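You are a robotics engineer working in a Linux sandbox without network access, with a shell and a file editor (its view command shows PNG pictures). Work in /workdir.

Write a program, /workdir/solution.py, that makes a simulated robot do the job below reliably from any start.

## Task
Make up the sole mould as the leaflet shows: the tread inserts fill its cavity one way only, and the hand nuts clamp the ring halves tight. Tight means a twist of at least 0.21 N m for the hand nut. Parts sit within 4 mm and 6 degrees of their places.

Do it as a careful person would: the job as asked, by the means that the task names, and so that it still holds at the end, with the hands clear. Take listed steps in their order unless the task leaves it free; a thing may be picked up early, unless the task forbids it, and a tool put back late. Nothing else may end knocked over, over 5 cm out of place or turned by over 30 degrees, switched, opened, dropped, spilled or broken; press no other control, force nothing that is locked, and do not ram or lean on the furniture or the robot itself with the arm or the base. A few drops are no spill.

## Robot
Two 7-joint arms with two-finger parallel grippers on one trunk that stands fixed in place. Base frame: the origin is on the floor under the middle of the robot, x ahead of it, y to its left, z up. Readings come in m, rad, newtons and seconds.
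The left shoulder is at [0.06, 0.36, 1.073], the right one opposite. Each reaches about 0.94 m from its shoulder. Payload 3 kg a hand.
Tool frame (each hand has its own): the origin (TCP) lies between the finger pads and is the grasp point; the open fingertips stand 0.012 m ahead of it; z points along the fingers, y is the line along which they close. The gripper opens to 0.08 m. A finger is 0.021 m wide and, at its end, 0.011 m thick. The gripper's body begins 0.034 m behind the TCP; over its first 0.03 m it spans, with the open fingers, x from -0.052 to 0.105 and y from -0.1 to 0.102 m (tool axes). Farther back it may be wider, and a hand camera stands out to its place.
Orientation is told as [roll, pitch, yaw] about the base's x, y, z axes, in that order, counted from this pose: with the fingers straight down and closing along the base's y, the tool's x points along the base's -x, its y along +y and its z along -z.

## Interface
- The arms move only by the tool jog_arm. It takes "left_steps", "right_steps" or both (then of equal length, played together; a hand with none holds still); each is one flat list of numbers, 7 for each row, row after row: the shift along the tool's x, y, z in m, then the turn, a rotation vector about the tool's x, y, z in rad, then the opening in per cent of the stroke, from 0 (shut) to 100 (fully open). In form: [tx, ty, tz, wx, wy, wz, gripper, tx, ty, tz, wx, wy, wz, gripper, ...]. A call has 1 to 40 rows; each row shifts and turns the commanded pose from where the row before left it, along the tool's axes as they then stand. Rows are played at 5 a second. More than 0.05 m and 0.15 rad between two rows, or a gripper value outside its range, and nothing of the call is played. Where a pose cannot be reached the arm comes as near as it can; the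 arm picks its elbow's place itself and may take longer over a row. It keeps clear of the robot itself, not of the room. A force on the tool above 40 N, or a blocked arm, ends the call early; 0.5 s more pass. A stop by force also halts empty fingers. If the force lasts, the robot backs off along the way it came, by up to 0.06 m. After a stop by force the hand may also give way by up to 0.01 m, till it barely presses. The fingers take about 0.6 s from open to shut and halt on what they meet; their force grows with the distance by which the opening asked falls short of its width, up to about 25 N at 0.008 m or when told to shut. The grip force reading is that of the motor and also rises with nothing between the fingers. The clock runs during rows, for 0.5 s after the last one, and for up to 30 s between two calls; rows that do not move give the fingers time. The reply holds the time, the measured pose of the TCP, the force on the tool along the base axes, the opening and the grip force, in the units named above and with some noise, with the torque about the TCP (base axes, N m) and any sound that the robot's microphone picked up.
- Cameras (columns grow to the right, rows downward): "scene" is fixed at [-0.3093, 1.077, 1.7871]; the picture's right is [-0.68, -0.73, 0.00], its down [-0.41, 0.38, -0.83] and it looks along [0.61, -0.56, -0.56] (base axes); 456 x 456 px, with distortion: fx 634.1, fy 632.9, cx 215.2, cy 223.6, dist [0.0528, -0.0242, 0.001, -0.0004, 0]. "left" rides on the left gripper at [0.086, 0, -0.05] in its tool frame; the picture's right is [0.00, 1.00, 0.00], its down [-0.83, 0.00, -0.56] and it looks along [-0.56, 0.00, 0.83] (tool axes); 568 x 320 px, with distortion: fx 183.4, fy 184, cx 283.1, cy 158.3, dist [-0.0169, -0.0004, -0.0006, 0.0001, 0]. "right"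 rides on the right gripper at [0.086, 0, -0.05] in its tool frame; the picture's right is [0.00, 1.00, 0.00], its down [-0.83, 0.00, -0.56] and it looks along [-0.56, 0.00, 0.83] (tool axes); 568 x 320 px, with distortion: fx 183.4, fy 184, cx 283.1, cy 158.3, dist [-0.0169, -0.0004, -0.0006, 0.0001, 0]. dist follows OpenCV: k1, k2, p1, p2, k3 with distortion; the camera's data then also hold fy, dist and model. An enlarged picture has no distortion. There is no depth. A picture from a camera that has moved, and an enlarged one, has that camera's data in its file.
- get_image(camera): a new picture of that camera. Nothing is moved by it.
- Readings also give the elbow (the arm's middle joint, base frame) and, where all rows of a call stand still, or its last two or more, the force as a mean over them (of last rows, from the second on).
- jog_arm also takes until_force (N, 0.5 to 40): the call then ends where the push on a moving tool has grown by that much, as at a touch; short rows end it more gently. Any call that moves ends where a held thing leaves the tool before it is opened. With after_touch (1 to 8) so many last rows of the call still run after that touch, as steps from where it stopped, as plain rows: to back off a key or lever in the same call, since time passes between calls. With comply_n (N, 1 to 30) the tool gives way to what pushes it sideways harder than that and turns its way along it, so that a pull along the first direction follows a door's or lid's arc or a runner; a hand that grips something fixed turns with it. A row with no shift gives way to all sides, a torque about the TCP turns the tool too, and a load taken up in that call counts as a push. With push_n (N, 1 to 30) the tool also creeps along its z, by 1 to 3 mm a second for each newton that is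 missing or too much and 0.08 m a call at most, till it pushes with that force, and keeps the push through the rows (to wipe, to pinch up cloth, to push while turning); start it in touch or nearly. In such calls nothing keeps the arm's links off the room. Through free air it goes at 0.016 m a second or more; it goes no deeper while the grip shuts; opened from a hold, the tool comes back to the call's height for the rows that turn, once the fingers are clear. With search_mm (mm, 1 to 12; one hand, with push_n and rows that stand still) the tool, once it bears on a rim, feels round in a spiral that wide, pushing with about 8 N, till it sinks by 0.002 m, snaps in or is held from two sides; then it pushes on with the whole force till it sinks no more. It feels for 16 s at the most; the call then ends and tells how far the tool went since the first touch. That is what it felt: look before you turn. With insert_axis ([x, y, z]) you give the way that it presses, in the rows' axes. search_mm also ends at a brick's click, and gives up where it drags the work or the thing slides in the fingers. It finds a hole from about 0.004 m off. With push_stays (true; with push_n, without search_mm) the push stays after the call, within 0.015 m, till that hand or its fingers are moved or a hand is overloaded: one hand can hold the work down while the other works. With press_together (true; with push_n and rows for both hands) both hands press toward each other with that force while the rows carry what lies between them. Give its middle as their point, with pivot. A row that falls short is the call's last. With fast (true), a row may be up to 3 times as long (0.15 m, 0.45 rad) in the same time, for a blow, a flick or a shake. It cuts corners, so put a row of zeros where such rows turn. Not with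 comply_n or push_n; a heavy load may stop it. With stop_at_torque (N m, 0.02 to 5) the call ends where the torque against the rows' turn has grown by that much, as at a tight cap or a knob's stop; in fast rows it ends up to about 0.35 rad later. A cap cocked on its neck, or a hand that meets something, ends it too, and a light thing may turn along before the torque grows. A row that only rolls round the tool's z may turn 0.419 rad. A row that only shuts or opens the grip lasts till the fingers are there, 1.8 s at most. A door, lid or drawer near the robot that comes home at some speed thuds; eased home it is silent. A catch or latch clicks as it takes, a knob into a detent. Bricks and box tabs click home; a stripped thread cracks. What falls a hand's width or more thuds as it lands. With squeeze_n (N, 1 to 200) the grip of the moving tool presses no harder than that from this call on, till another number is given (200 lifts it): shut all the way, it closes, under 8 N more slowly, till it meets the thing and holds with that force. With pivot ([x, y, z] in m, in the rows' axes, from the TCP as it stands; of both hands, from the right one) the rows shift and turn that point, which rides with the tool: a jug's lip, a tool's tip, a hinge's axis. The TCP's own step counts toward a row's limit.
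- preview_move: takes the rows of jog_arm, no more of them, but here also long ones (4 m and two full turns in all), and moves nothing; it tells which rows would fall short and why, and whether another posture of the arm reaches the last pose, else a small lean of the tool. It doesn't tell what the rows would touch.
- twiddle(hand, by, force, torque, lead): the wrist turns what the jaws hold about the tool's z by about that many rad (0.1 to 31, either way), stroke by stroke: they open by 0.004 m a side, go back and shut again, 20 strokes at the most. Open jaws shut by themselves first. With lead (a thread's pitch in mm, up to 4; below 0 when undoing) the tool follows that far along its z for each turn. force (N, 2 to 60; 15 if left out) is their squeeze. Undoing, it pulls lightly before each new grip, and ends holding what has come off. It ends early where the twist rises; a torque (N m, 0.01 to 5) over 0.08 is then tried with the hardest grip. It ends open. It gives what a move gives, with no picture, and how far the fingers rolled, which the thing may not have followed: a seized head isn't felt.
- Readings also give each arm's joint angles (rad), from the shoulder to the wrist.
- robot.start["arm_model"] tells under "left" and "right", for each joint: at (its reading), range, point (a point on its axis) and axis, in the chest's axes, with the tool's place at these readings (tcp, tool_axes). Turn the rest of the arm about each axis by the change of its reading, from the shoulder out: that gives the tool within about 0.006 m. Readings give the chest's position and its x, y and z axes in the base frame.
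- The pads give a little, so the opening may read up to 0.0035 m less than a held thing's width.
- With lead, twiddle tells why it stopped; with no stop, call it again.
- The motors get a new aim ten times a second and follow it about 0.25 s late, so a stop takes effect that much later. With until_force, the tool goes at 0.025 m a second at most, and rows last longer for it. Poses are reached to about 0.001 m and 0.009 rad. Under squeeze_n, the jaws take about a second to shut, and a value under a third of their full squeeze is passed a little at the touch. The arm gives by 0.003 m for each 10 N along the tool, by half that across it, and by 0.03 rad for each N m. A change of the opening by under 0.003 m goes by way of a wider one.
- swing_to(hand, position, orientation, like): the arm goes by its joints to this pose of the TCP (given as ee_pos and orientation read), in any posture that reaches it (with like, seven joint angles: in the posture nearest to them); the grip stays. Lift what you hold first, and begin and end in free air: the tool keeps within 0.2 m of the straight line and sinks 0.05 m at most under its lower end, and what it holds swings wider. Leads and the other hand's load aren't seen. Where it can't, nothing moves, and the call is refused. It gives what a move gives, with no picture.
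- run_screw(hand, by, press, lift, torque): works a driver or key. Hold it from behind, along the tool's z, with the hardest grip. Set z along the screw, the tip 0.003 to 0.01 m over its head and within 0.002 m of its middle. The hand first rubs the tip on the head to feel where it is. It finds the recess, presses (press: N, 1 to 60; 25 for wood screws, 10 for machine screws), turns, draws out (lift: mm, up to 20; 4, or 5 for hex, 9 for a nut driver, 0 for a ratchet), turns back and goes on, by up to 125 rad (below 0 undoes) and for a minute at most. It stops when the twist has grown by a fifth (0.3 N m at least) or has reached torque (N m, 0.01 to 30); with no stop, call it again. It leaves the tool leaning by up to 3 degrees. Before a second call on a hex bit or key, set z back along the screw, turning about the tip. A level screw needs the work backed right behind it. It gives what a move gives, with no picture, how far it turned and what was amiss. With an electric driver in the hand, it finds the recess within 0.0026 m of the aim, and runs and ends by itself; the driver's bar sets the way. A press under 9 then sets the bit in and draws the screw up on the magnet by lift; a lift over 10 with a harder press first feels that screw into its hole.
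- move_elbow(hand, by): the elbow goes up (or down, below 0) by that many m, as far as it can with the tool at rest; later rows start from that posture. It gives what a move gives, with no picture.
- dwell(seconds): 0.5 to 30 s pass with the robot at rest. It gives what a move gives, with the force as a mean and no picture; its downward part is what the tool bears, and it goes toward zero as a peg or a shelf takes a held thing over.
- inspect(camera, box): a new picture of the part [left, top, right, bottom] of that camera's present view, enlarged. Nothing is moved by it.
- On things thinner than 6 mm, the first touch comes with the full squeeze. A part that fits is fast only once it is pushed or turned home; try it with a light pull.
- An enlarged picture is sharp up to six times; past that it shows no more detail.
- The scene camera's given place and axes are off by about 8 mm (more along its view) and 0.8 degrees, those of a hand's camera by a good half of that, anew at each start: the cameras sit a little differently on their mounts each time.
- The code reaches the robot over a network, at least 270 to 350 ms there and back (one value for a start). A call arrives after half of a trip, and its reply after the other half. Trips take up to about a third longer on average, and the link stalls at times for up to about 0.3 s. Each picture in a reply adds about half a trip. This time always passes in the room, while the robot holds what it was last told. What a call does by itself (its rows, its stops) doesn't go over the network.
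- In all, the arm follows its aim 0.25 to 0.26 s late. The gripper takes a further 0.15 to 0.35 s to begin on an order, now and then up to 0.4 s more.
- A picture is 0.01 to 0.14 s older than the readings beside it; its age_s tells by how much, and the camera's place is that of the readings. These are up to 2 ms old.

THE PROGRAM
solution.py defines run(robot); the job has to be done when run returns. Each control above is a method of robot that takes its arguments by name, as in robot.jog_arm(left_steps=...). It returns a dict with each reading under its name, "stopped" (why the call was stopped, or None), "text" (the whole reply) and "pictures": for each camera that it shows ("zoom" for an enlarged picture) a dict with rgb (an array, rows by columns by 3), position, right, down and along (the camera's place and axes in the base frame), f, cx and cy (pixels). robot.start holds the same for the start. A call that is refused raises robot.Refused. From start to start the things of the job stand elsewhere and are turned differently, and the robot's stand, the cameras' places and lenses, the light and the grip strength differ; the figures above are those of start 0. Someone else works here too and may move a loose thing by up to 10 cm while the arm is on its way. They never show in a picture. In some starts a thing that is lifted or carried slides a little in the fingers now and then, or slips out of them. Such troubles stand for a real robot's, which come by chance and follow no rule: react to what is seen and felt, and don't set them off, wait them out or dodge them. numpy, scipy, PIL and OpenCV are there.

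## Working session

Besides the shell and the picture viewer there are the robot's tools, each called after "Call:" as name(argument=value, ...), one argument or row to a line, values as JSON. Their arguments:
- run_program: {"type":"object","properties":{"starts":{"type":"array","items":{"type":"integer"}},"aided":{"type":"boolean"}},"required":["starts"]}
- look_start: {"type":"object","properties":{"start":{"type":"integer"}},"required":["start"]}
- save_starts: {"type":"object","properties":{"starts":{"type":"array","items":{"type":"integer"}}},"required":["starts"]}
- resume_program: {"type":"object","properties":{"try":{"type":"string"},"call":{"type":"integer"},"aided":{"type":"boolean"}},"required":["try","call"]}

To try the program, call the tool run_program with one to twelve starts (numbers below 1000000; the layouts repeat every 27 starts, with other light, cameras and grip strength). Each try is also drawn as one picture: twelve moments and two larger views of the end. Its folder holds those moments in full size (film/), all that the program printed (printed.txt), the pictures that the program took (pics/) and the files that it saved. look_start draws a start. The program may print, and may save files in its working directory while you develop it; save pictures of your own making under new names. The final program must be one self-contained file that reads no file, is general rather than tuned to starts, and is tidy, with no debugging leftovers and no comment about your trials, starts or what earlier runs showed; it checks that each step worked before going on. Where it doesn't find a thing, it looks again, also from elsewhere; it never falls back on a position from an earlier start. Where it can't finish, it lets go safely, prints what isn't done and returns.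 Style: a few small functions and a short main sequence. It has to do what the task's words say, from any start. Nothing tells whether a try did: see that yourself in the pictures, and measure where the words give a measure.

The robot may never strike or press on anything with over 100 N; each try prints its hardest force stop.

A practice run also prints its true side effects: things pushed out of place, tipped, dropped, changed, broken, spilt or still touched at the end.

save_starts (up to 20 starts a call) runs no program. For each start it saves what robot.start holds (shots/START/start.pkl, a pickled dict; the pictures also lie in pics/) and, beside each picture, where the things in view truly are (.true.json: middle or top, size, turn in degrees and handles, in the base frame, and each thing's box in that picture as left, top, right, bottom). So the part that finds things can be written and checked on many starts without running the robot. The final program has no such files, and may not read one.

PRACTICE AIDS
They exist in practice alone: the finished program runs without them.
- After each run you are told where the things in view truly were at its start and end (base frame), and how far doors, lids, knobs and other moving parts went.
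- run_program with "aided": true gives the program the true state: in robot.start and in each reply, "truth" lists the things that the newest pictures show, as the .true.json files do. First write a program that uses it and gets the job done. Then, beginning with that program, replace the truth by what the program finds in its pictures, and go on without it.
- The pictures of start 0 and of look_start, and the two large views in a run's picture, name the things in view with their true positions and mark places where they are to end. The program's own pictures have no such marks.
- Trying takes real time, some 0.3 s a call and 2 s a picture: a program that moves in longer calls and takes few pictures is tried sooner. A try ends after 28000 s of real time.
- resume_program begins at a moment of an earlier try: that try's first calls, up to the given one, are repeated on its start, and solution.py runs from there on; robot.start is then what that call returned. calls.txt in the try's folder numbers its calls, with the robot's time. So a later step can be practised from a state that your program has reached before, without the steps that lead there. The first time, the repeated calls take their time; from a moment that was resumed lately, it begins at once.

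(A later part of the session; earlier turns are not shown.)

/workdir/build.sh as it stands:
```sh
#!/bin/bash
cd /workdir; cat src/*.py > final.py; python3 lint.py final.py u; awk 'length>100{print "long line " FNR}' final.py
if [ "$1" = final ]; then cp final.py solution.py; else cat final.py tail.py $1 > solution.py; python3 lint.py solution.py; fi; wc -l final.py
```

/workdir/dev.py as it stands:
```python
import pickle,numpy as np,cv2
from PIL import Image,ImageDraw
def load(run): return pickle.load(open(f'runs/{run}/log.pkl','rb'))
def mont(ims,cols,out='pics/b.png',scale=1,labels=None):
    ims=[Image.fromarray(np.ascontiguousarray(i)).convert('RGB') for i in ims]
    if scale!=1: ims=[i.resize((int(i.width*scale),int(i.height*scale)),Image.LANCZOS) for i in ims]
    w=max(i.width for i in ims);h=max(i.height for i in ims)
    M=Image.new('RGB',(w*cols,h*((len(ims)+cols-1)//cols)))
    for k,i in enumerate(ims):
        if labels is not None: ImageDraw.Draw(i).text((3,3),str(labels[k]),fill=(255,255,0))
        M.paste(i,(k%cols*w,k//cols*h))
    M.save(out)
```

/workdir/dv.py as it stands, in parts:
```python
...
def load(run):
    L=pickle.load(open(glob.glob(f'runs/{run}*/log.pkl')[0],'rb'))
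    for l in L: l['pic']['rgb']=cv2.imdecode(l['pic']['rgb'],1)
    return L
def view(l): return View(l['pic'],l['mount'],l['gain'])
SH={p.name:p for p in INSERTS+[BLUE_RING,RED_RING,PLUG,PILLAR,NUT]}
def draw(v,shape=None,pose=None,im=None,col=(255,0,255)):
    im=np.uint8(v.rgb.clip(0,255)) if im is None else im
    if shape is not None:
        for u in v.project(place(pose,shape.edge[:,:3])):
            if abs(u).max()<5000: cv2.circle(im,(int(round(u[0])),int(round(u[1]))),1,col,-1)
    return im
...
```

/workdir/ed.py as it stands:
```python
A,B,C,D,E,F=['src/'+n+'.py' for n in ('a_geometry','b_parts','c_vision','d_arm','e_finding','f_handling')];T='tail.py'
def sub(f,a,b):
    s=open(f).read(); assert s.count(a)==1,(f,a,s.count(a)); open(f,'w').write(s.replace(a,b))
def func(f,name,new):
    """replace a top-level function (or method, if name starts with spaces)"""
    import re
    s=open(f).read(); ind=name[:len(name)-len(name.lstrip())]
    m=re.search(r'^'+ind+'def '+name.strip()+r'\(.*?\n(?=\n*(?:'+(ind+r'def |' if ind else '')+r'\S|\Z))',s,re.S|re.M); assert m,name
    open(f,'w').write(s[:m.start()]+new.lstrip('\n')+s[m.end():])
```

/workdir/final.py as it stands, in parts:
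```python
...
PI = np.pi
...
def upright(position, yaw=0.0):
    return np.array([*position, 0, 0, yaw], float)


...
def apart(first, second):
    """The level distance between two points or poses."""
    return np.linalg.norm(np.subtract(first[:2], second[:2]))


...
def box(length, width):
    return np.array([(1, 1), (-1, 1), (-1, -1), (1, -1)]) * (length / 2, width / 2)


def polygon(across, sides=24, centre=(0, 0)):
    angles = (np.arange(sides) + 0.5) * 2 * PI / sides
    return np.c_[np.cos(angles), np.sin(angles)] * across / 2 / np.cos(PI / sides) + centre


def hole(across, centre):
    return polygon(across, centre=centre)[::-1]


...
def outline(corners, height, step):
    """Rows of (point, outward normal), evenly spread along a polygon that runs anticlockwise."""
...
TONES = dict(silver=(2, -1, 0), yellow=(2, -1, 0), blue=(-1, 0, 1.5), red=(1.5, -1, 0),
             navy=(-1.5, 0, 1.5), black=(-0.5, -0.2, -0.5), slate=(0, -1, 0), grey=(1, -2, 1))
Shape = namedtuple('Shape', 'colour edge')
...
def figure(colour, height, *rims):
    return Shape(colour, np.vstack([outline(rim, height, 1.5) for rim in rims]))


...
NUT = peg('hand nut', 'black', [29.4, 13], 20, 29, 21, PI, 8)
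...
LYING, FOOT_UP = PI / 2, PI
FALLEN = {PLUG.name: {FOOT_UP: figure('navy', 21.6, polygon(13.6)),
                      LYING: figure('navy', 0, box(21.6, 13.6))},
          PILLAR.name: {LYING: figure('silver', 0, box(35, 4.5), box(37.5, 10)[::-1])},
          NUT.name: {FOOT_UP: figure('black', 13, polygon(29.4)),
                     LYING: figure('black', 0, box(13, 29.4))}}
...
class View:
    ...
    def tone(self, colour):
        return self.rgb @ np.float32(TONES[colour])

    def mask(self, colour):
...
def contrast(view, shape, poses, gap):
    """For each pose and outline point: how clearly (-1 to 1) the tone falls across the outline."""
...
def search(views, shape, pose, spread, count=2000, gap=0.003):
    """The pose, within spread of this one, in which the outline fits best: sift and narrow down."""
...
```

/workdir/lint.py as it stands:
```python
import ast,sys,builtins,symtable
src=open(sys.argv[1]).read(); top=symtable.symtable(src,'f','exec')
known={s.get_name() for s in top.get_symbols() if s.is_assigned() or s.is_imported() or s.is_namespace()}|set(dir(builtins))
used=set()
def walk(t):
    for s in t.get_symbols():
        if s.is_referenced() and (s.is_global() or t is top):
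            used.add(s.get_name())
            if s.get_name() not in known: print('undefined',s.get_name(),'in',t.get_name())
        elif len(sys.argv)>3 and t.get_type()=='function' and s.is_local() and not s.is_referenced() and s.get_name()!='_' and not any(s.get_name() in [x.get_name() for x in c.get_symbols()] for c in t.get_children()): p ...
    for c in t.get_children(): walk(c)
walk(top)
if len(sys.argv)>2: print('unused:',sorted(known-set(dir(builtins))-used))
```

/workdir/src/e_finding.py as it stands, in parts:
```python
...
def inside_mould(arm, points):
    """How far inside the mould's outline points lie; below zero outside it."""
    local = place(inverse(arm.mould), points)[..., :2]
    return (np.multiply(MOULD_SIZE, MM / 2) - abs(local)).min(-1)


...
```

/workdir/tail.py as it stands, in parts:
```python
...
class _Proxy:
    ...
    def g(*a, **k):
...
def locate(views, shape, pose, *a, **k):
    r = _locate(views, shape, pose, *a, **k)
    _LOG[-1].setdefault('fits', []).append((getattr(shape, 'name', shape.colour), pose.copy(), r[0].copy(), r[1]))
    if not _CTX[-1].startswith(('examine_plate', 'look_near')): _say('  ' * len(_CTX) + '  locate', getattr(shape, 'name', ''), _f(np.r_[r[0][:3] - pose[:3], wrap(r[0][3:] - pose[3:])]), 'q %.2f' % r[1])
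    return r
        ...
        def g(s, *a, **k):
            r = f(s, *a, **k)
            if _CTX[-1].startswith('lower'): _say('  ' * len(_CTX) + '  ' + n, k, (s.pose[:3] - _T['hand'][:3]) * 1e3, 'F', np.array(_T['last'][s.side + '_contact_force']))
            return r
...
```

Call:
run_program(
  starts=[2,4,5,6,10,11,13,14],
  aided=true,
)

```text
start 2: the program ran to its end; ended at 1242 s after 713 calls; force stops 0; side effects: none; picture: runs/034_start2/film.png
truly, at the start (base frame, m): heel tip insert middle [0.723, 0.326, 0.75], turned 70.0 degrees; heel insert middle [0.795, 0.249, 0.75], turned -82.0 degrees; waist insert middle [0.637, 0.413, 0.75], turned -65.0 degrees; size plug middle [0.649, -0.324, 0.767], turned -92.0 degrees; ball insert middle [0.866, 0.396, 0.75], turned 8.0 degrees; ball insert middle [0.605, 0.222, 0.75], turned -2.0 degrees; tread insert middle [0.729, 0.423, 0.75], turned -96.0 degrees; tread insert middle [0.888, 0.255, 0.75], turned -167.0 degrees; toe insert middle [0.61, 0.293, 0.75], turned -126.0 degrees; toe insert middle [0.725, 0.247, 0.75], turned -106.0 degrees; guide pillar middle [0.698, -0.249, 0.763], turned -90.0 degrees; guide pillar middle [0.698, -0.293, 0.763], turned -90.0 degrees; guide pillar middle [0.698, -0.337, 0.763], turned -90.0 degrees; guide pillar middle [0.698, -0.381, 0.763], turned -90.0 degrees; ring half middle [0.845, 0.054, 0.755], turned -76.0 degrees; ring half middle [0.863, -0.3, 0.755], turned -105.0 degrees
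truly, at the end (base frame, m): heel tip insert middle [0.691, 0.099, 0.77], turned -91.0 degrees; heel insert middle [0.69, 0.063, 0.77], turned -91.0 degrees; waist insert middle [0.689, 0.018, 0.77], turned -90.0 degrees; size plug middle [0.649, -0.324, 0.767], turned -92.0 degrees; ball insert middle [0.673, -0.027, 0.77], turned -90.0 degrees; ball insert middle [0.712, -0.026, 0.77], turned -90.0 degrees; tread insert middle [0.676, -0.064, 0.77], turned -89.0 degrees; tread insert middle [0.714, -0.064, 0.77], turned -90.0 degrees; toe insert middle [0.681, -0.1, 0.77], turned -89.0 degrees; toe insert middle [0.714, -0.102, 0.77], turned -90.0 degrees; guide pillar middle [0.698, -0.249, 0.763], turned -90.0 degrees; guide pillar middle [0.699, -0.293, 0.763], turned -91.0 degrees; guide pillar middle [0.698, -0.337, 0.763], turned -90.0 degrees; guide pillar middle [0.698, -0.381, 0.763], turned -90.0 degrees; ring half middle [0.659, 0.0, 0.785], turned -90.0 degrees; ring half middle [0.729, 0.0, 0.785], turned -90.0 degrees

start 4: the program ran to its end; ended at 1491 s after 790 calls; force stops 0; side effects: none; picture: runs/034_start4/film.png
truly, at the start (base frame, m): heel tip insert middle [0.717, 0.328, 0.75], turned 90.0 degrees; heel insert middle [0.833, 0.239, 0.75], turned -75.0 degrees; waist insert middle [0.658, 0.418, 0.75], turned -65.0 degrees; size plug middle [0.662, -0.328, 0.767], turned -88.0 degrees; ball insert middle [0.877, 0.384, 0.75], turned 23.0 degrees; ball insert middle [0.609, 0.195, 0.75], turned -39.0 degrees; tread insert middle [0.745, 0.391, 0.75], turned -90.0 degrees; tread insert middle [0.798, 0.322, 0.75], turned 155.0 degrees; toe insert middle [0.64, 0.305, 0.75], turned -132.0 degrees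; toe insert middle [0.758, 0.254, 0.75], turned -98.0 degrees; guide pillar middle [0.698, -0.249, 0.763], turned -90.0 degrees; guide pillar middle [0.698, -0.293, 0.763], turned -90.0 degrees; guide pillar middle [0.698, -0.337, 0.763], turned -90.0 degrees; guide pillar middle [0.698, -0.381, 0.763], turned -90.0 degrees; ring half middle [0.891, 0.035, 0.755], turned -98.0 degrees; ring half middle [0.871, -0.294, 0.755], turned -101.0 degrees
truly, at the end (base frame, m): heel tip insert middle [0.69, 0.1, 0.77], turned -91.0 degrees; heel insert middle [0.69, 0.064, 0.77], turned -91.0 degrees; waist insert middle [0.69, 0.02, 0.77], turned -90.0 degrees; size plug middle [0.662, -0.328, 0.767], turned -88.0 degrees; ball insert middle [0.672, -0.026, 0.77], turned -89.0 degrees; ball insert middle [0.712, -0.028, 0.77], turned -89.0 degrees; tread insert middle [0.674, -0.061, 0.77], turned -88.0 degrees; tread insert middle [0.714, -0.064, 0.77], turned -90.0 degrees; toe insert middle [0.682, -0.099, 0.77], turned -91.0 degrees; toe insert middle [0.715, -0.102, 0.77], turned -90.0 degrees; guide pillar middle [0.698, -0.249, 0.763], turned -90.0 degrees; guide pillar middle [0.698, -0.293, 0.763], turned -90.0 degrees; guide pillar middle [0.698, -0.337, 0.763], turned -90.0 degrees; guide pillar middle [0.698, -0.381, 0.763], turned -90.0 degrees; ring half middle [0.656, 0.001, 0.785], turned -90.0 degrees; ring half middle [0.727, 0.0, 0.785], turned -91.0 degrees

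start 5: the program ran to its end; ended at 1497 s after 787 calls; force stops 0; side effects: none; picture: runs/034_start5/film.png
truly, at the start (base frame, m): heel tip insert middle [0.726, 0.351, 0.75], turned 71.0 degrees; heel insert middle [0.811, 0.111, 0.75], turned -88.0 degrees; waist insert middle [0.634, 0.44, 0.75], turned -70.0 degrees; size plug middle [0.648, -0.309, 0.767], turned -73.0 degrees; ball insert middle [0.857, 0.394, 0.75], turned -4.0 degrees; ball insert middle [0.616, 0.201, 0.75], turned -11.0 degrees; tread insert middle [0.733, 0.436, 0.75], turned -96.0 degrees; tread insert middle [0.751, 0.272, 0.75], turned 169.0 degrees; toe insert middle [0.641, 0.303, 0.75], turned -99.0 degrees; toe insert middle [0.822, 0.217, 0.75], turned -75.0 degrees; guide pillar middle [0.698, -0.249, 0.763], turned -90.0 degrees; guide pillar middle [0.698, -0.293, 0.763], turned -90.0 degrees; guide pillar middle [0.698, -0.337, 0.763], turned -90.0 degrees; guide pillar middle [0.698, -0.381, 0.763], turned -90.0 degrees; ring half middle [0.911, 0.074, 0.755], turned -92.0 degrees; ring half middle [0.911, -0.267, 0.755], turned -81.0 degrees
truly, at the end (base frame, m): heel tip insert middle [0.69, 0.099, 0.77], turned -91.0 degrees; heel insert middle [0.689, 0.061, 0.77], turned -91.0 degrees; waist insert middle [0.691, 0.017, 0.77], turned -90.0 degrees; size plug middle [0.648, -0.309, 0.767], turned -73.0 degrees; ball insert middle [0.672, -0.026, 0.77], turned -90.0 degrees; ball insert middle [0.712, -0.028, 0.77], turned -91.0 degrees; tread insert middle [0.675, -0.064, 0.77], turned -89.0 degrees; tread insert middle [0.714, -0.064, 0.77], turned -90.0 degrees; toe insert middle [0.681, -0.1, 0.77], turned -90.0 degrees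; toe insert middle [0.715, -0.103, 0.77], turned -90.0 degrees; guide pillar middle [0.698, -0.249, 0.763], turned -90.0 degrees; guide pillar middle [0.698, -0.293, 0.763], turned -90.0 degrees; guide pillar middle [0.698, -0.337, 0.763], turned -90.0 degrees; guide pillar middle [0.698, -0.381, 0.763], turned -90.0 degrees; ring half middle [0.657, 0.001, 0.785], turned -90.0 degrees; ring half middle [0.727, 0.001, 0.785], turned -90.0 degrees
waist insert: it is no longer where it was seen
far ball insert: the fingers came down on something

start 6: the program ran to its end; ended at 990 s after 576 calls; force stops 0; side effects: none; picture: runs/034_start6/film.png
truly, at the start (base frame, m): heel tip insert middle [0.718, 0.31, 0.75], turned 77.0 degrees; heel insert middle [0.822, 0.245, 0.75], turned -95.0 degrees; waist insert middle [0.647, 0.451, 0.75], turned -52.0 degrees; size plug middle [0.664, -0.312, 0.767], turned -100.0 degrees; ball insert middle [0.839, 0.386, 0.75], turned -9.0 degrees; ball insert middle [0.629, 0.189, 0.75], turned -37.0 degrees; tread insert middle [0.734, 0.391, 0.75], turned -85.0 degrees; tread insert middle [0.903, 0.33, 0.75], turned -180.0 degrees; toe insert middle [0.622, 0.319, 0.75], turned -148.0 degrees; toe insert middle [0.713, 0.234, 0.75], turned -105.0 degrees; guide pillar middle [0.698, -0.249, 0.763], turned -90.0 degrees; guide pillar middle [0.698, -0.293, 0.763], turned -90.0 degrees; guide pillar middle [0.698, -0.337, 0.763], turned -90.0 degrees; guide pillar middle [0.698, -0.381, 0.763], turned -90.0 degrees; ring half middle [0.895, 0.046, 0.755], turned -110.0 degrees; ring half middle [0.829, -0.33, 0.755], turned -104.0 degrees
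truly, at the end (base frame, m): heel tip insert middle [0.69, 0.1, 0.77], turned -90.0 degrees; heel insert middle [0.689, 0.064, 0.77], turned -90.0 degrees; waist insert middle [0.689, 0.019, 0.77], turned -90.0 degrees; size plug middle [0.664, -0.312, 0.767], turned -100.0 degrees; ball insert middle [0.671, -0.026, 0.77], turned -90.0 degrees; ball insert middle [0.712, -0.025, 0.77], turned -91.0 degrees; tread insert middle [0.675, -0.063, 0.77], turned -89.0 degrees; tread insert middle [0.713, -0.062, 0.77], turned -90.0 degrees; toe insert middle [0.683, -0.1, 0.77], turned -89.0 degrees; toe insert middle [0.715, -0.101, 0.77], turned -89.0 degrees; guide pillar middle [0.698, -0.249, 0.763], turned -90.0 degrees; guide pillar middle [0.698, -0.293, 0.763], turned -90.0 degrees; guide pillar middle [0.698, -0.337, 0.763], turned -90.0 degrees; guide pillar middle [0.698, -0.381, 0.763], turned -90.0 degrees; ring half middle [0.657, 0.001, 0.785], turned -90.0 degrees; ring half middle [0.727, -0.001, 0.785], turned -90.0 degrees

start 10: the program ran to its end; ended at 1279 s after 677 calls; force stops 0; side effects: none; picture: runs/034_start10/film.png
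truly, at the start (base frame, m): heel tip insert middle [0.724, 0.327, 0.75], turned 76.0 degrees; heel insert middle [0.796, 0.245, 0.75], turned -70.0 degrees; waist insert middle [0.644, 0.442, 0.75], turned -75.0 degrees; size plug middle [0.649, -0.302, 0.767], turned -78.0 degrees; ball insert middle [0.906, 0.275, 0.75], turned -2.0 degrees; ball insert middle [0.611, 0.254, 0.75], turned -20.0 degrees; tread insert middle [0.728, 0.416, 0.75], turned -95.0 degrees; tread insert middle [0.864, 0.338, 0.75], turned -165.0 degrees; toe insert middle [0.624, 0.329, 0.75], turned -150.0 degrees; toe insert middle [0.704, 0.234, 0.75], turned -108.0 degrees; guide pillar middle [0.698, -0.249, 0.763], turned -90.0 degrees; guide pillar middle [0.698, -0.293, 0.763], turned -90.0 degrees; guide pillar middle [0.698, -0.337, 0.763], turned -90.0 degrees; guide pillar middle [0.698, -0.381, 0.763], turned -90.0 degrees; ring half middle [0.881, 0.04, 0.755], turned -82.0 degrees; ring half middle [0.767, -0.332, 0.755], turned -90.0 degrees
truly, at the end (base frame, m): heel tip insert middle [0.69, 0.1, 0.77], turned -91.0 degrees; heel insert middle [0.69, 0.063, 0.77], turned -90.0 degrees; waist insert middle [0.69, 0.019, 0.77], turned -89.0 degrees; size plug middle [0.649, -0.302, 0.767], turned -78.0 degrees; ball insert middle [0.672, -0.026, 0.77], turned -90.0 degrees; ball insert middle [0.712, -0.026, 0.77], turned -89.0 degrees; tread insert middle [0.674, -0.062, 0.77], turned -90.0 degrees; tread insert middle [0.713, -0.062, 0.77], turned -89.0 degrees; toe insert middle [0.683, -0.1, 0.77], turned -90.0 degrees; toe insert middle [0.715, -0.101, 0.77], turned -89.0 degrees; guide pillar middle [0.698, -0.249, 0.763], turned -90.0 degrees; guide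 pillar middle [0.698, -0.293, 0.763], turned -90.0 degrees; guide pillar middle [0.698, -0.337, 0.763], turned -90.0 degrees; guide pillar middle [0.698, -0.381, 0.763], turned -90.0 degrees; ring half middle [0.656, 0.001, 0.785], turned -91.0 degrees; ring half middle [0.727, -0.001, 0.785], turned -91.0 degrees
far tread insert: it slipped out of the fingers
near ball insert: it slipped out of the fingers

start 11: the program ran to its end; ended at 1367 s after 732 calls; force stops 0; side effects: none; picture: runs/034_start11/film.png
truly, at the start (base frame, m): heel tip insert middle [0.72, 0.326, 0.75], turned 78.0 degrees; heel insert middle [0.802, 0.253, 0.75], turned -84.0 degrees; waist insert middle [0.625, 0.424, 0.75], turned -65.0 degrees; size plug middle [0.663, -0.316, 0.767], turned -84.0 degrees; ball insert middle [0.814, 0.426, 0.75], turned -8.0 degrees; ball insert middle [0.639, 0.227, 0.75], turned -3.0 degrees; tread insert middle [0.742, 0.415, 0.75], turned -93.0 degrees; tread insert middle [0.824, 0.34, 0.75], turned 166.0 degrees; toe insert middle [0.636, 0.321, 0.75], turned -130.0 degrees; toe insert middle [0.697, 0.235, 0.75], turned -120.0 degrees; guide pillar middle [0.698, -0.249, 0.763], turned -90.0 degrees; guide pillar middle [0.698, -0.293, 0.763], turned -90.0 degrees; guide pillar middle [0.698, -0.337, 0.763], turned -90.0 degrees; guide pillar middle [0.698, -0.381, 0.763], turned -90.0 degrees; ring half middle [0.883, 0.044, 0.755], turned -118.0 degrees; ring half middle [0.795, -0.311, 0.755], turned -88.0 degrees
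truly, at the end (base frame, m): heel tip insert middle [0.69, 0.1, 0.77], turned -91.0 degrees; heel insert middle [0.689, 0.062, 0.77], turned -90.0 degrees; waist insert middle [0.691, 0.019, 0.77], turned -90.0 degrees; size plug middle [0.663, -0.316, 0.767], turned -84.0 degrees; ball insert middle [0.671, -0.025, 0.77], turned -90.0 degrees; ball insert middle [0.711, -0.025, 0.77], turned -90.0 degrees; tread insert middle [0.674, -0.062, 0.77], turned -91.0 degrees; tread insert middle [0.714, -0.062, 0.77], turned -89.0 degrees; toe insert middle [0.682, -0.1, 0.77], turned -90.0 degrees; toe insert middle [0.715, -0.101, 0.77], turned -89.0 degrees; guide pillar middle [0.698, -0.249, 0.763], turned -90.0 degrees; guide pillar middle [0.698, -0.293, 0.763], turned -90.0 degrees; guide pillar middle [0.698, -0.337, 0.763], turned -90.0 degrees; guide pillar middle [0.698, -0.381, 0.763], turned -90.0 degrees; ring half middle [0.657, 0.001, 0.785], turned -91.0 degrees; ring half middle [0.728, -0.001, 0.785], turned -90.0 degrees
far tread insert: it is no longer where it was seen

start 13: the program ran to its end; ended at 1347 s after 750 calls; force stops 0; side effects: none; picture: runs/034_start13/film.png
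truly, at the start (base frame, m): heel tip insert middle [0.723, 0.326, 0.75], turned 70.0 degrees; heel insert middle [0.798, 0.173, 0.75], turned -67.0 degrees; waist insert middle [0.641, 0.422, 0.75], turned -60.0 degrees; size plug middle [0.645, -0.315, 0.767], turned -90.0 degrees; ball insert middle [0.934, 0.395, 0.75], turned -11.0 degrees; ball insert middle [0.648, 0.246, 0.75], turned -8.0 degrees; tread insert middle [0.728, 0.423, 0.75], turned -94.0 degrees; tread insert middle [0.901, 0.294, 0.75], turned 144.0 degrees; toe insert middle [0.642, 0.334, 0.75], turned -102.0 degrees; toe insert middle [0.742, 0.253, 0.75], turned -106.0 degrees; guide pillar middle [0.698, -0.249, 0.763], turned -90.0 degrees; guide pillar middle [0.698, -0.293, 0.763], turned -90.0 degrees; guide pillar middle [0.698, -0.337, 0.763], turned -90.0 degrees; guide pillar middle [0.698, -0.381, 0.763], turned -90.0 degrees; ring half middle [0.906, 0.061, 0.755], turned -87.0 degrees; ring half middle [0.829, -0.328, 0.755], turned -85.0 degrees
truly, at the end (base frame, m): heel tip insert middle [0.69, 0.1, 0.77], turned -91.0 degrees; heel insert middle [0.689, 0.064, 0.77], turned -91.0 degrees; waist insert middle [0.69, 0.02, 0.77], turned -90.0 degrees; size plug middle [0.645, -0.315, 0.767], turned -90.0 degrees; ball insert middle [0.673, -0.025, 0.77], turned -89.0 degrees; ball insert middle [0.712, -0.025, 0.77], turned -90.0 degrees; tread insert middle [0.675, -0.064, 0.77], turned -89.0 degrees; tread insert middle [0.714, -0.063, 0.77], turned -90.0 degrees; toe insert middle [0.681, -0.1, 0.77], turned -89.0 degrees; toe insert middle [0.714, -0.102, 0.77], turned -90.0 degrees; guide pillar middle [0.698, -0.249, 0.763], turned -90.0 degrees; guide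 pillar middle [0.698, -0.293, 0.763], turned -90.0 degrees; guide pillar middle [0.697, -0.338, 0.763], turned -90.0 degrees; guide pillar middle [0.698, -0.381, 0.763], turned -90.0 degrees; ring half middle [0.659, 0.001, 0.785], turned -90.0 degrees; ring half middle [0.728, 0.002, 0.785], turned -90.0 degrees
blue ring half: it is no longer where it was seen

start 14: the program ran to its end; ended at 1431 s after 784 calls; force stops 0; side effects: none; picture: runs/034_start14/film.png
truly, at the start (base frame, m): heel tip insert middle [0.723, 0.326, 0.75], turned 70.0 degrees; heel insert middle [0.846, 0.24, 0.75], turned -93.0 degrees; waist insert middle [0.637, 0.454, 0.75], turned -55.0 degrees; size plug middle [0.652, -0.323, 0.767], turned -88.0 degrees; ball insert middle [0.829, 0.4, 0.75], turned 18.0 degrees; ball insert middle [0.629, 0.214, 0.75], turned -22.0 degrees; tread insert middle [0.737, 0.403, 0.75], turned -85.0 degrees; tread insert middle [0.836, 0.319, 0.75], turned 127.0 degrees; toe insert middle [0.604, 0.343, 0.75], turned -134.0 degrees; toe insert middle [0.749, 0.251, 0.75], turned -75.0 degrees; guide pillar middle [0.698, -0.249, 0.763], turned -90.0 degrees; guide pillar middle [0.698, -0.293, 0.763], turned -90.0 degrees; guide pillar middle [0.698, -0.337, 0.763], turned -90.0 degrees; guide pillar middle [0.698, -0.381, 0.763], turned -90.0 degrees; ring half middle [0.837, 0.046, 0.755], turned -89.0 degrees; ring half middle [0.864, -0.27, 0.755], turned -101.0 degrees
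truly, at the end (base frame, m): heel tip insert middle [0.69, 0.099, 0.77], turned -90.0 degrees; heel insert middle [0.69, 0.063, 0.77], turned -90.0 degrees; waist insert middle [0.69, 0.019, 0.77], turned -90.0 degrees; size plug middle [0.652, -0.323, 0.767], turned -88.0 degrees; ball insert middle [0.672, -0.026, 0.77], turned -90.0 degrees; ball insert middle [0.712, -0.026, 0.77], turned -90.0 degrees; tread insert middle [0.675, -0.064, 0.77], turned -89.0 degrees; tread insert middle [0.714, -0.064, 0.77], turned -89.0 degrees; toe insert middle [0.681, -0.1, 0.77], turned -89.0 degrees; toe insert middle [0.714, -0.102, 0.77], turned -90.0 degrees; guide pillar middle [0.698, -0.249, 0.763], turned -90.0 degrees; guide pillar middle [0.698, -0.292, 0.763], turned -92.0 degrees; guide pillar middle [0.698, -0.337, 0.763], turned -90.0 degrees; guide pillar middle [0.698, -0.381, 0.763], turned -90.0 degrees; ring half middle [0.656, 0.001, 0.785], turned -91.0 degrees; ring half middle [0.727, 0.0, 0.785], turned -91.0 degrees
near toe insert: it is no longer where it was seen
```

```bash
cd /workdir && ls -la runs/034*/log.pkl | awk '{print $5}' | tr '\n' ' '; grep -h -A4 Traceback runs/034*/trace.txt | grep -v "^ *File\|^--" | head -0; for r in 2 4 5 6 10 11 13 14; do echo -n "$r: "; grep -h "^Trouble\|Error\|Trouble:" runs/034_start$r/trace.txt | cut -c1-80 | tr '\n' ';'; echo; done; cat > r8.py <<'EOF'
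from dv import *
ims=[];lab=[]
for r in [2,4,5,6,10,11,13,14]:
    L=load('034_start%d'%r)
    for tag in ['posed0','posed1','posed2','posed3','drop0_0','drop1_0']:
        S=[l for l in L if l['tag']==tag]
        ims.append(draw(view(S[2]))[30:290,154:414] if S else np.zeros((260,260,3),np.uint8)); lab.append('%d %s'%(r,tag))
mont(ims,6,scale=0.7,labels=lab)
EOF
python3 r8.py
```

```text
6217156 6164358 7371608 6732212 6361443 7150772 7196160 5036129 2: 
4: 
5: 
6: <run_path>.Trouble: the fingers came down on something;
10: <run_path>.Trouble: the fingers did not close on it;
11: 
13: 
14: 
```

View /workdir/pics/b.png

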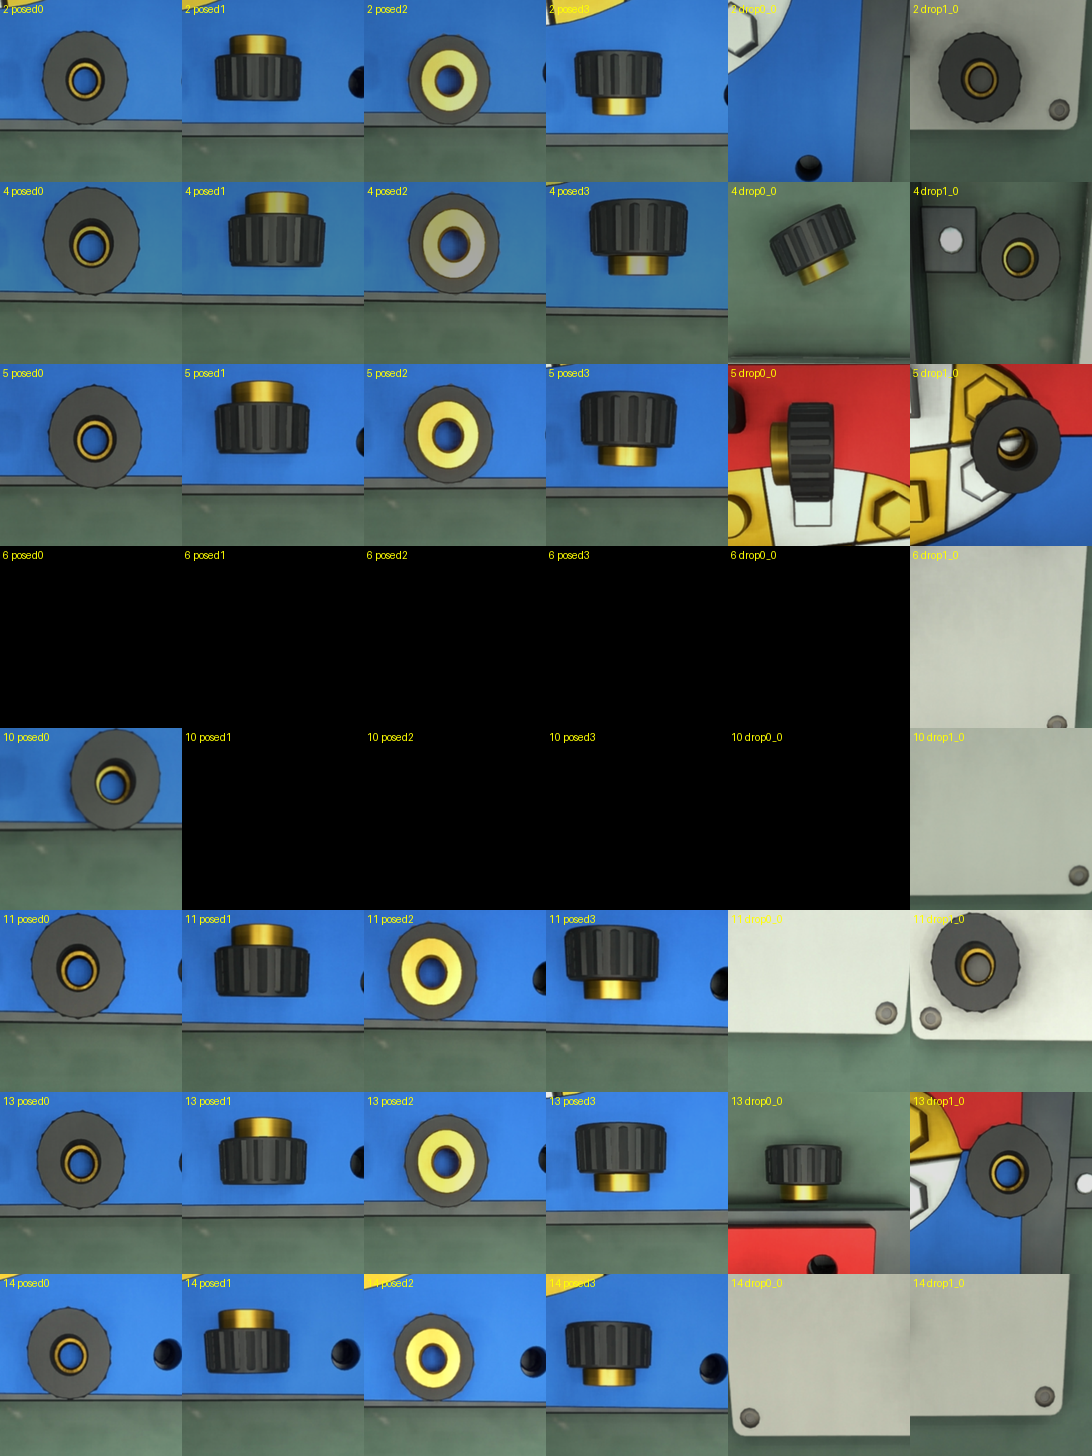

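```bash
cd /workdir && grep -B4 "TROUBLE" runs/034_start6/trace.txt | cut -c1-200 | tail -6; cat > r9.py <<'EOF'
from dv import *
UPR=NUT
FOOT=Shape('black',np.r_[outline(polygon(29.4),14,2.1),outline(hole(18,(0,0)),20.5,1.3)])
LY=figure('black',0,box(14.5,29.4))
def sc(views,shape,p): return np.array([contrast(v,shape,p[None],0.001).mean() for v in views])
for r in [2,4,5,11,13,14]:
    L=load('034_start%d'%r)
    for tag in ['posed0','posed1','posed2','posed3','drop0_0','drop1_0']:
        if tag.startswith('posed') and r not in (2,4,11): continue
        S=[l for l in L if l['tag']==tag]
        if not S: continue
        V=[view(l) for l in S]; g=V[2].position.copy(); 
        class arm: mould=S[0]['mould']
        g[2]=0.778 if inside_mould(arm,g)>0 else 0.756
        out=''
        for n,sh in (('up',UPR),('foot',FOOT),('ly',LY)):
            p=search(V,sh,upright(g,-1.1),(0.015,0.015,0.02,0,0,PI/2*(n=='ly')),15000)
            s=sc(V,sh,p); out+=' | %s %.2f %.2f z%.0f'%(n,s[:2].mean(),s[2],p[2]*1e3)
            if n=='ly': out+=' yaw %.0f'%np.degrees(p[5])
        print(r,tag,out,flush=True)
EOF
python3 r9.py
```

```text
 498   873     put:red ring half DONE
 510   891         locate hand nut (0.5 0.2 0.0 | 0.0 0.0 0.0) q 0.89
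 510   891     find:hand nut (632.9 -354.5 756.0 | 0.0 0.0 -90.0) []
 513   897       coloured 0.95
 516   904     pick:hand nut TROUBLE the fingers came down on something (634.8 -351.7 789.3 | -0.1 0.2 90.0) w 42.7
2 posed0  | up 0.46 0.30 z782 | foot 0.34 0.07 z761 | ly 0.41 0.24 z783 yaw 3
2 posed1  | up 0.28 0.26 z774 | foot 0.30 0.24 z776 | ly 0.61 0.82 z801 yaw 0
2 posed2  | up 0.34 0.44 z769 | foot 0.41 0.90 z783 | ly 0.43 0.21 z801 yaw -84
2 posed3  | up 0.36 0.33 z773 | foot 0.33 0.34 z774 | ly 0.66 0.83 z799 yaw -1
2 drop0_0  | up 0.16 0.16 z755 | foot 0.19 0.09 z802 | ly 0.24 0.25 z774 yaw -125
2 drop1_0  | up 0.59 0.39 z755 | foot 0.31 0.49 z762 | ly 0.50 0.46 z774 yaw -122
4 posed0  | up 0.37 0.62 z781 | foot 0.38 0.14 z760 | ly 0.46 0.09 z780 yaw -5
4 posed1  | up 0.29 0.29 z777 | foot 0.29 0.24 z778 | ly 0.60 0.78 z801 yaw -0
4 posed2  | up 0.32 0.68 z776 | foot 0.53 0.92 z780 | ly 0.27 0.28 z789 yaw -51
4 posed3  | up 0.32 0.26 z772 | foot 0.30 0.29 z773 | ly 0.56 0.69 z802 yaw 0
4 drop0_0  | up 0.31 0.30 z733 | foot 0.34 0.29 z739 | ly 0.53 0.66 z761 yaw 24
4 drop1_0  | up 0.32 0.21 z744 | foot 0.11 0.40 z751 | ly 0.31 0.37 z755 yaw 1
5 drop0_0  | up 0.31 0.30 z766 | foot 0.38 0.25 z784 | ly 0.45 0.83 z800 yaw -91
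5 drop1_0  | up 0.45 0.71 z778 | foot 0.31 0.15 z763 | ly 0.39 0.39 z785 yaw 26
11 posed0  | up 0.45 0.59 z783 | foot 0.41 0.15 z760 | ly 0.48 0.27 z781 yaw 2
11 posed1  | up 0.34 0.31 z776 | foot 0.26 0.27 z778 | ly 0.64 0.77 z803 yaw -1
11 posed2  | up 0.33 0.76 z777 | foot 0.42 0.95 z781 | ly 0.40 0.33 z785 yaw -79
11 posed3  | up 0.37 0.31 z770 | foot 0.34 0.35 z774 | ly 0.49 0.81 z802 yaw 0
11 drop0_0  | up 0.17 0.19 z739 | foot 0.18 0.18 z762 | ly 0.39 0.39 z767 yaw 2
11 drop1_0  | up 0.55 0.49 z751 | foot 0.36 0.18 z732 | ly 0.49 0.40 z762 yaw -97
13 drop0_0  | up 0.27 0.31 z755 | foot 0.42 0.36 z737 | ly 0.56 0.62 z758 yaw -1
13 drop1_0  | up 0.24 0.28 z783 | foot 0.31 0.04 z787 | ly 0.33 0.46 z798 yaw -100
14 drop0_0  | up 0.01 0.00 z737 | foot 0.07 0.01 z777 | ly 0.02 0.01 z752 yaw -1
14 drop1_0  | up 0.21 0.02 z781 | foot 0.15 0.20 z775 | ly 0.16 0.12 z757 yaw -7
```

```bash
cd /workdir && cat > e6.py <<'EOF'
from ed import *
sub(C,"""        return self.rgb @ np.float32(TONES[colour])
""","""        if colour == 'black':
            return -self.rgb.max(2) - 3 * np.ptp(self.rgb, axis=2)
        return self.rgb @ np.float32(TONES[colour])
""")
sub(B,"black=(-0.5, -0.2, -0.5), ","")
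EOF
python3 e6.py; ./build.sh; cat > r9.py <<'EOF'
from dv import *
UPR=NUT
FOOT=Shape('black',np.r_[outline(polygon(29.4),14,2.1),outline(hole(18,(0,0)),20.5,1.3)])
LY=figure('black',0,box(14.5,29.4)); OUT=figure('black',20,polygon(29.4))
def sc(views,shape,p): return np.array([contrast(v,shape,p[None],0.001).mean() for v in views])
for r in [2,4,5,11,13,14]:
    L=load('034_start%d'%r)
    for tag in ['posed0','posed1','posed2','drop0_0','drop1_0','drop1_1','drop0_1']:
        if tag.startswith('posed') and r not in (2,4,11): continue
        S=[l for l in L if l['tag']==tag]
        if not S: continue
        V=[view(l) for l in S]; g=V[2].position.copy(); 
        for v in V: t=v.tone('black'); v.tone=lambda c,t=t:t
        class arm: mould=S[0]['mould']
        g[2]=0.778 if inside_mould(arm,g)>0 else 0.756
        out=''
        for n,sh in (('up',UPR),('out',OUT),('foot',FOOT),('ly',LY)):
            p=search(V+V[2:],sh,upright(g,-1.1),(0.015,0.015,0.02,0,0,PI/2*(n=='ly')),10000)
            s=sc(V,sh,p); out+=' | %s %.2f %.2f z%.0f'%(n,s[:2].mean(),s[2],p[2]*1e3)
            if n!='ly':
                p,q=locate(V[2:],sh,p,(0.002,0.002,0.006,0,0,0),500,range(3)); out+=' q%.2f z%.0f'%(q,p[2]*1e3)
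        print(r,tag,out,flush=True)
EOF
python3 r9.py
```

```text
unused: ['run']
1150 final.py
2 posed0  | up 0.37 0.38 z782 q0.92 z783 | out 0.59 0.97 z779 q0.79 z782 | foot 0.35 0.48 z786 q0.42 z788 | ly 0.51 0.56 z789
2 posed1  | up 0.44 0.42 z772 q0.00 z761 | out 0.39 0.64 z773 q0.32 z785 | foot 0.34 0.46 z776 q0.12 z779 | ly 0.90 0.99 z800
2 posed2  | up 0.39 0.74 z777 q0.36 z776 | out 0.40 0.93 z776 q0.77 z776 | foot 0.63 0.95 z782 q0.88 z786 | ly 0.44 0.60 z792
2 drop0_0  | up 0.29 0.29 z774 q0.11 z768 | out 0.24 0.25 z786 q0.23 z763 | foot 0.14 0.20 z762 q0.00 z761 | ly 0.21 0.43 z788
2 drop1_0  | up 0.55 0.21 z768 q0.86 z758 | out 0.71 0.99 z756 q0.73 z757 | foot 0.37 0.50 z762 q0.34 z763 | ly 0.41 0.47 z773
2 drop0_1  | up 0.10 0.05 z772 q0.00 z767 | out 0.07 0.13 z765 q0.00 z762 | foot 0.18 0.18 z770 q0.00 z770 | ly 0.11 0.11 z763
4 posed0  | up 0.21 0.14 z784 q0.78 z782 | out 0.36 0.96 z780 q0.85 z781 | foot 0.45 0.24 z759 q0.17 z772 | ly 0.39 0.45 z794
4 posed1  | up 0.42 0.40 z756 q0.19 z759 | out 0.41 0.59 z779 q0.29 z783 | foot 0.24 0.36 z791 q0.00 z797 | ly 0.88 1.00 z797
4 posed2  | up 0.38 0.57 z773 q0.41 z775 | out 0.46 0.96 z774 q0.77 z775 | foot 0.58 0.97 z780 q0.74 z784 | ly 0.35 0.48 z790
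4 drop0_0  | up 0.39 0.36 z733 q0.16 z742 | out 0.47 0.53 z736 q0.27 z743 | foot 0.41 0.42 z744 q0.19 z749 | ly 0.74 0.94 z761
4 drop1_0  | up 0.39 0.22 z746 q0.77 z742 | out 0.11 0.86 z748 q0.79 z741 | foot 0.12 0.43 z750 q0.18 z747 | ly 0.46 0.39 z758
4 drop1_1  | up 0.43 0.24 z747 q0.78 z744 | out 0.27 0.64 z744 q0.76 z743 | foot 0.22 0.27 z733 q0.25 z732 | ly 0.45 0.42 z751
4 drop0_1  | up 0.10 0.05 z770 q0.00 z773 | out 0.03 0.02 z769 q0.00 z775 | foot 0.11 0.10 z771 q0.00 z766 | ly 0.03 0.04 z742
5 drop0_0  | up 0.39 0.45 z781 q0.16 z785 | out 0.65 0.62 z778 q0.24 z784 | foot 0.42 0.35 z776 q0.17 z776 | ly 0.59 1.00 z799
5 drop1_0  | up 0.51 0.48 z778 q0.58 z783 | out 0.63 0.98 z776 q0.65 z780 | foot 0.40 0.37 z757 q0.23 z768 | ly 0.49 0.55 z775
5 drop1_1  | up 0.39 0.44 z779 q0.61 z783 | out 0.53 0.99 z776 q0.69 z779 | foot 0.41 0.29 z764 q0.19 z754 | ly 0.51 0.47 z791
5 drop0_1  | up 0.19 0.05 z780 q0.00 z781 | out 0.10 0.16 z779 q0.00 z775 | foot 0.16 0.18 z769 q0.00 z764 | ly 0.03 0.05 z759
11 posed0  | up 0.49 0.30 z755 q0.15 z739 | out 0.44 0.87 z780 q0.76 z782 | foot 0.44 0.27 z760 q0.19 z770 | ly 0.49 0.60 z792
11 posed1  | up 0.55 0.44 z753 q0.14 z760 | out 0.50 0.59 z768 q0.39 z784 | foot 0.32 0.34 z777 q0.18 z762 | ly 0.96 0.95 z800
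11 posed2  | up 0.41 0.96 z773 q0.44 z776 | out 0.49 0.95 z773 q0.73 z776 | foot 0.67 0.98 z779 q0.85 z786 | ly 0.55 0.59 z786
11 drop0_0  | up 0.17 0.19 z734 q0.00 z734 | out 0.12 0.21 z733 q0.18 z739 | foot 0.18 0.25 z756 q0.00 z747 | ly 0.39 0.40 z764
11 drop1_0  | up 0.34 0.38 z739 q0.15 z723 | out 0.44 1.00 z752 q0.77 z756 | foot 0.25 0.50 z760 q0.35 z762 | ly 0.48 0.46 z761
11 drop0_1  | up 0.34 0.42 z754 q0.18 z746 | out 0.39 0.44 z756 q0.00 z760 | foot 0.37 0.44 z761 q0.19 z761 | ly 0.82 0.93 z786
13 drop0_0  | up 0.29 0.43 z755 q0.19 z762 | out 0.42 0.51 z738 q0.23 z745 | foot 0.42 0.46 z736 q0.16 z745 | ly 0.86 0.98 z756
13 drop1_0  | up 0.49 0.27 z754 q0.00 z756 | out 0.23 0.88 z782 q0.77 z783 | foot 0.38 0.25 z774 q0.18 z763 | ly 0.54 0.50 z785
13 drop1_1  | up 0.45 0.34 z761 q0.10 z769 | out 0.28 0.93 z781 q0.73 z782 | foot 0.45 0.22 z759 q0.16 z764 | ly 0.53 0.53 z787
13 drop0_1  | up 0.26 0.43 z747 q0.17 z748 | out 0.42 0.53 z739 q0.24 z745 | foot 0.42 0.55 z743 q0.16 z746 | ly 0.87 0.96 z759
14 drop0_0  | up 0.03 0.02 z772 q0.00 z779 | out 0.07 0.01 z771 q0.00 z769 | foot 0.09 0.01 z764 q0.00 z755 | ly 0.08 0.15 z775
14 drop1_0  | up 0.08 0.18 z762 q0.00 z756 | out 0.16 0.15 z738 q0.00 z733 | foot 0.18 0.21 z776 q0.12 z787 | ly 0.14 0.18 z761
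14 drop1_1  | up 0.32 0.32 z743 q0.14 z738 | out 0.63 0.96 z755 q0.68 z756 | foot 0.30 0.49 z763 q0.35 z762 | ly 0.47 0.46 z771
14 drop0_1  | up 0.26 0.29 z767 q0.00 z778 | out 0.15 0.20 z792 q0.00 z796 | foot 0.29 0.26 z764 q0.00 z760 | ly 0.43 0.45 z766
```

```bash
cd /workdir && cat > r10.py <<'EOF'
import dv
from dv import *
import q9f
q9f.load0=q9f.load
def sc(views,shape,p): return np.array([contrast(v,shape,p[None],0.001).mean() for v in views])
import re
rng=np.random.default_rng(0)
for r in ['15','16','18','19','7']:
    L=load('030_start'+r)
    for line in open(f'runs/030_start{r}/trace.txt'):
        m=re.search(r'DROP (\d) (.*?) step .* \[\((\[.*?\]), (.*?), (\d+)\)',line)
        if not m: continue
        k,name,c,yaw,tl=int(m[1]),m[2],np.array(eval(m[3])),float(m[4]),int(m[5])
        S=[l for l in L if l['tag']=='close%d'%k]; V=[view(l) for l in S]
        class arm: mould=S[0]['mould']
        g=c+rng.uniform(-.007,.007,3); g[2]=0.778 if inside_mould(arm,g)>0 else 0.756
        out=''
        for n,sh in (('up',SH[name]),('ly',FALLEN[name][LYING])):
            p=search(V+V[2:],sh,upright(g,-1.1),(0.015,0.015,0.02,0,0,PI/2*(n=='ly')),15000)
            s=sc(V,sh,p); out+=' | %s %.2f %.2f'%(n,s[:2].mean(),s[2])+str(((p[:3]-c+(0,0,SH[name].edge[0,2]/2*(n=='up')))*1e3).round(0))
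        print(r,k,name[:5],tl,out,flush=True)
OUT=figure('black',20,polygon(29.4))
for r in ['031_start3','031_start8','031_start9','031_start12','031_start13','031_start17','027_start10','027_start11','027_start14']:
    L=load(r); out=[]
    for l in [l for l in L if 'examine_peg:hand' in l['tag'] and l.get('fits')][:2]:
        n,p0,p,q=l['fits'][0]; v=view(l)
        for sh in (NUT,OUT):
            a,s=locate([v],sh,p0,(0.012,0.012,0,0,0,0),2000,(0,1)); out.append('%.2f(%.1f)'%(s,apart(a,p)*1e3))
    print(r,*out)
EOF
python3 r10.py
```

```text
Traceback (most recent call last):
  File "/workdir/r10.py", line 3, in <module>
    import q9f
  File "/workdir/q9f.py", line 3, in <module>
    TONES['slate']=TONES['black']; TONES['black']=(-0.5,-0.2,-0.5)
                   ~~~~~^^^^^^^^^
KeyError: 'black'
```

```bash
cd /workdir && sed -i "/^TONES\['slate'\]/d" q9f.py && sed -i '/q9f/d' r10.py && python3 r10.py
```

```text
15 0 size  90  | up 0.78 0.72[ -6.  -0. -13.] | ly 0.85 0.91[-2.  0. -2.]
15 1 guide 90  | up 0.76 0.77[-1. -0. -3.] | ly 0.62 0.76[-1. -1.  6.]
15 2 guide 0  | up 1.00 1.00[-0. -1. -4.] | ly 0.19 0.27[ -0.   0. -33.]
15 3 guide 0  | up 1.00 1.00[-0.  0. -3.] | ly 0.24 0.24[18. -6. -9.]
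15 4 guide 0  | up 1.00 1.00[-0.  0. -1.] | ly 0.28 0.30[  1.   2. -21.]
16 0 size  90  | up 0.81 0.82[  5.   1. -10.] | ly 0.98 0.98[ 0.  0. -0.]
16 1 guide 90  | up 0.41 0.68[-18.  -6.  30.] | ly 0.59 0.68[ 1. -1.  1.]
16 2 guide 90  | up 0.65 0.57[ 1. 17. 10.] | ly 0.50 0.68[-0. -3. -2.]
16 3 guide 90  | up 0.48 0.77[  2.   6. -14.] | ly 0.68 0.79[ 1. -2. -7.]
16 4 guide 90  | up 0.46 0.72[  6. -12. -10.] | ly 0.73 0.71[ 1. -2. -0.]
18 0 size  90  | up 0.82 0.77[ -2.  -5. -10.] | ly 0.97 0.96[-0.  1.  1.]
18 1 guide 90  | up 0.36 0.87[  1. -12.  -3.] | ly 0.68 0.79[-1.  1. -2.]
18 2 guide 90  | up 0.52 0.60[ 3. 13. -3.] | ly 0.66 0.67[ 0.  2. -1.]
18 3 guide 0  | up 1.00 1.00[ 1.  1. -3.] | ly 0.15 0.30[  4.  -4. -14.]
18 4 guide 0  | up 1.00 1.00[ 0.  1. -3.] | ly 0.20 0.32[  0. -13. -21.]
19 0 size  90  | up 0.79 0.84[-0.  6. -7.] | ly 0.92 0.94[-1.  1. -0.]
19 1 guide 90  | up 0.20 0.83[-3. -0. 11.] | ly 0.58 0.73[-1. -1.  1.]
19 2 guide 0  | up 1.00 1.00[-0.  1.  0.] | ly 0.40 0.37[ 15.  -1. -34.]
19 3 guide 0  | up 0.99 0.99[-0.  0. -2.] | ly 0.17 0.30[ -1.   4. -24.]
19 4 guide 90  | up 0.55 0.31[ -2. -13.  19.] | ly 0.56 0.70[-0.  2. -2.]
7 1 guide 90  | up 0.83 0.22[ 9. 12. 42.] | ly 0.38 0.50[-0.  0.  0.]
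7 2 guide 90  | up 0.56 0.66[ 3.  6. 26.] | ly 0.73 0.86[ 1. -0. -2.]
7 3 guide 90  | up 0.57 0.67[ 1. -6.  4.] | ly 0.40 0.66[0. 1. 5.]
7 4 guide 90  | up 0.31 0.70[ 4.  5. 17.] | ly 0.45 0.52[-1.  1. -2.]
031_start3 0.00(11.6) 0.68(0.0) 0.00(11.6) 0.74(0.0)
031_start8 0.00(11.6) 0.74(0.0) 0.00(11.8) 0.76(0.0)
031_start9 0.00(11.0) 0.71(0.0) 0.88(0.0) 0.69(0.0)
031_start12 0.00(11.6) 0.76(0.0) 0.00(11.6) 0.73(0.0)
031_start13 0.00(11.7) 0.69(0.1) 0.86(0.1) 0.73(0.0)
031_start17 0.75(0.1) 0.74(0.1) 0.00(12.0) 0.76(0.0)
027_start10 0.00(11.7) 0.71(0.1) 0.00(11.4) 0.69(0.0)
027_start11 0.00(12.2) 0.71(0.1) 0.00(11.8) 0.68(0.2)
027_start14 0.00(12.8) 0.73(0.2) 0.00(11.7) 0.73(0.0)
```

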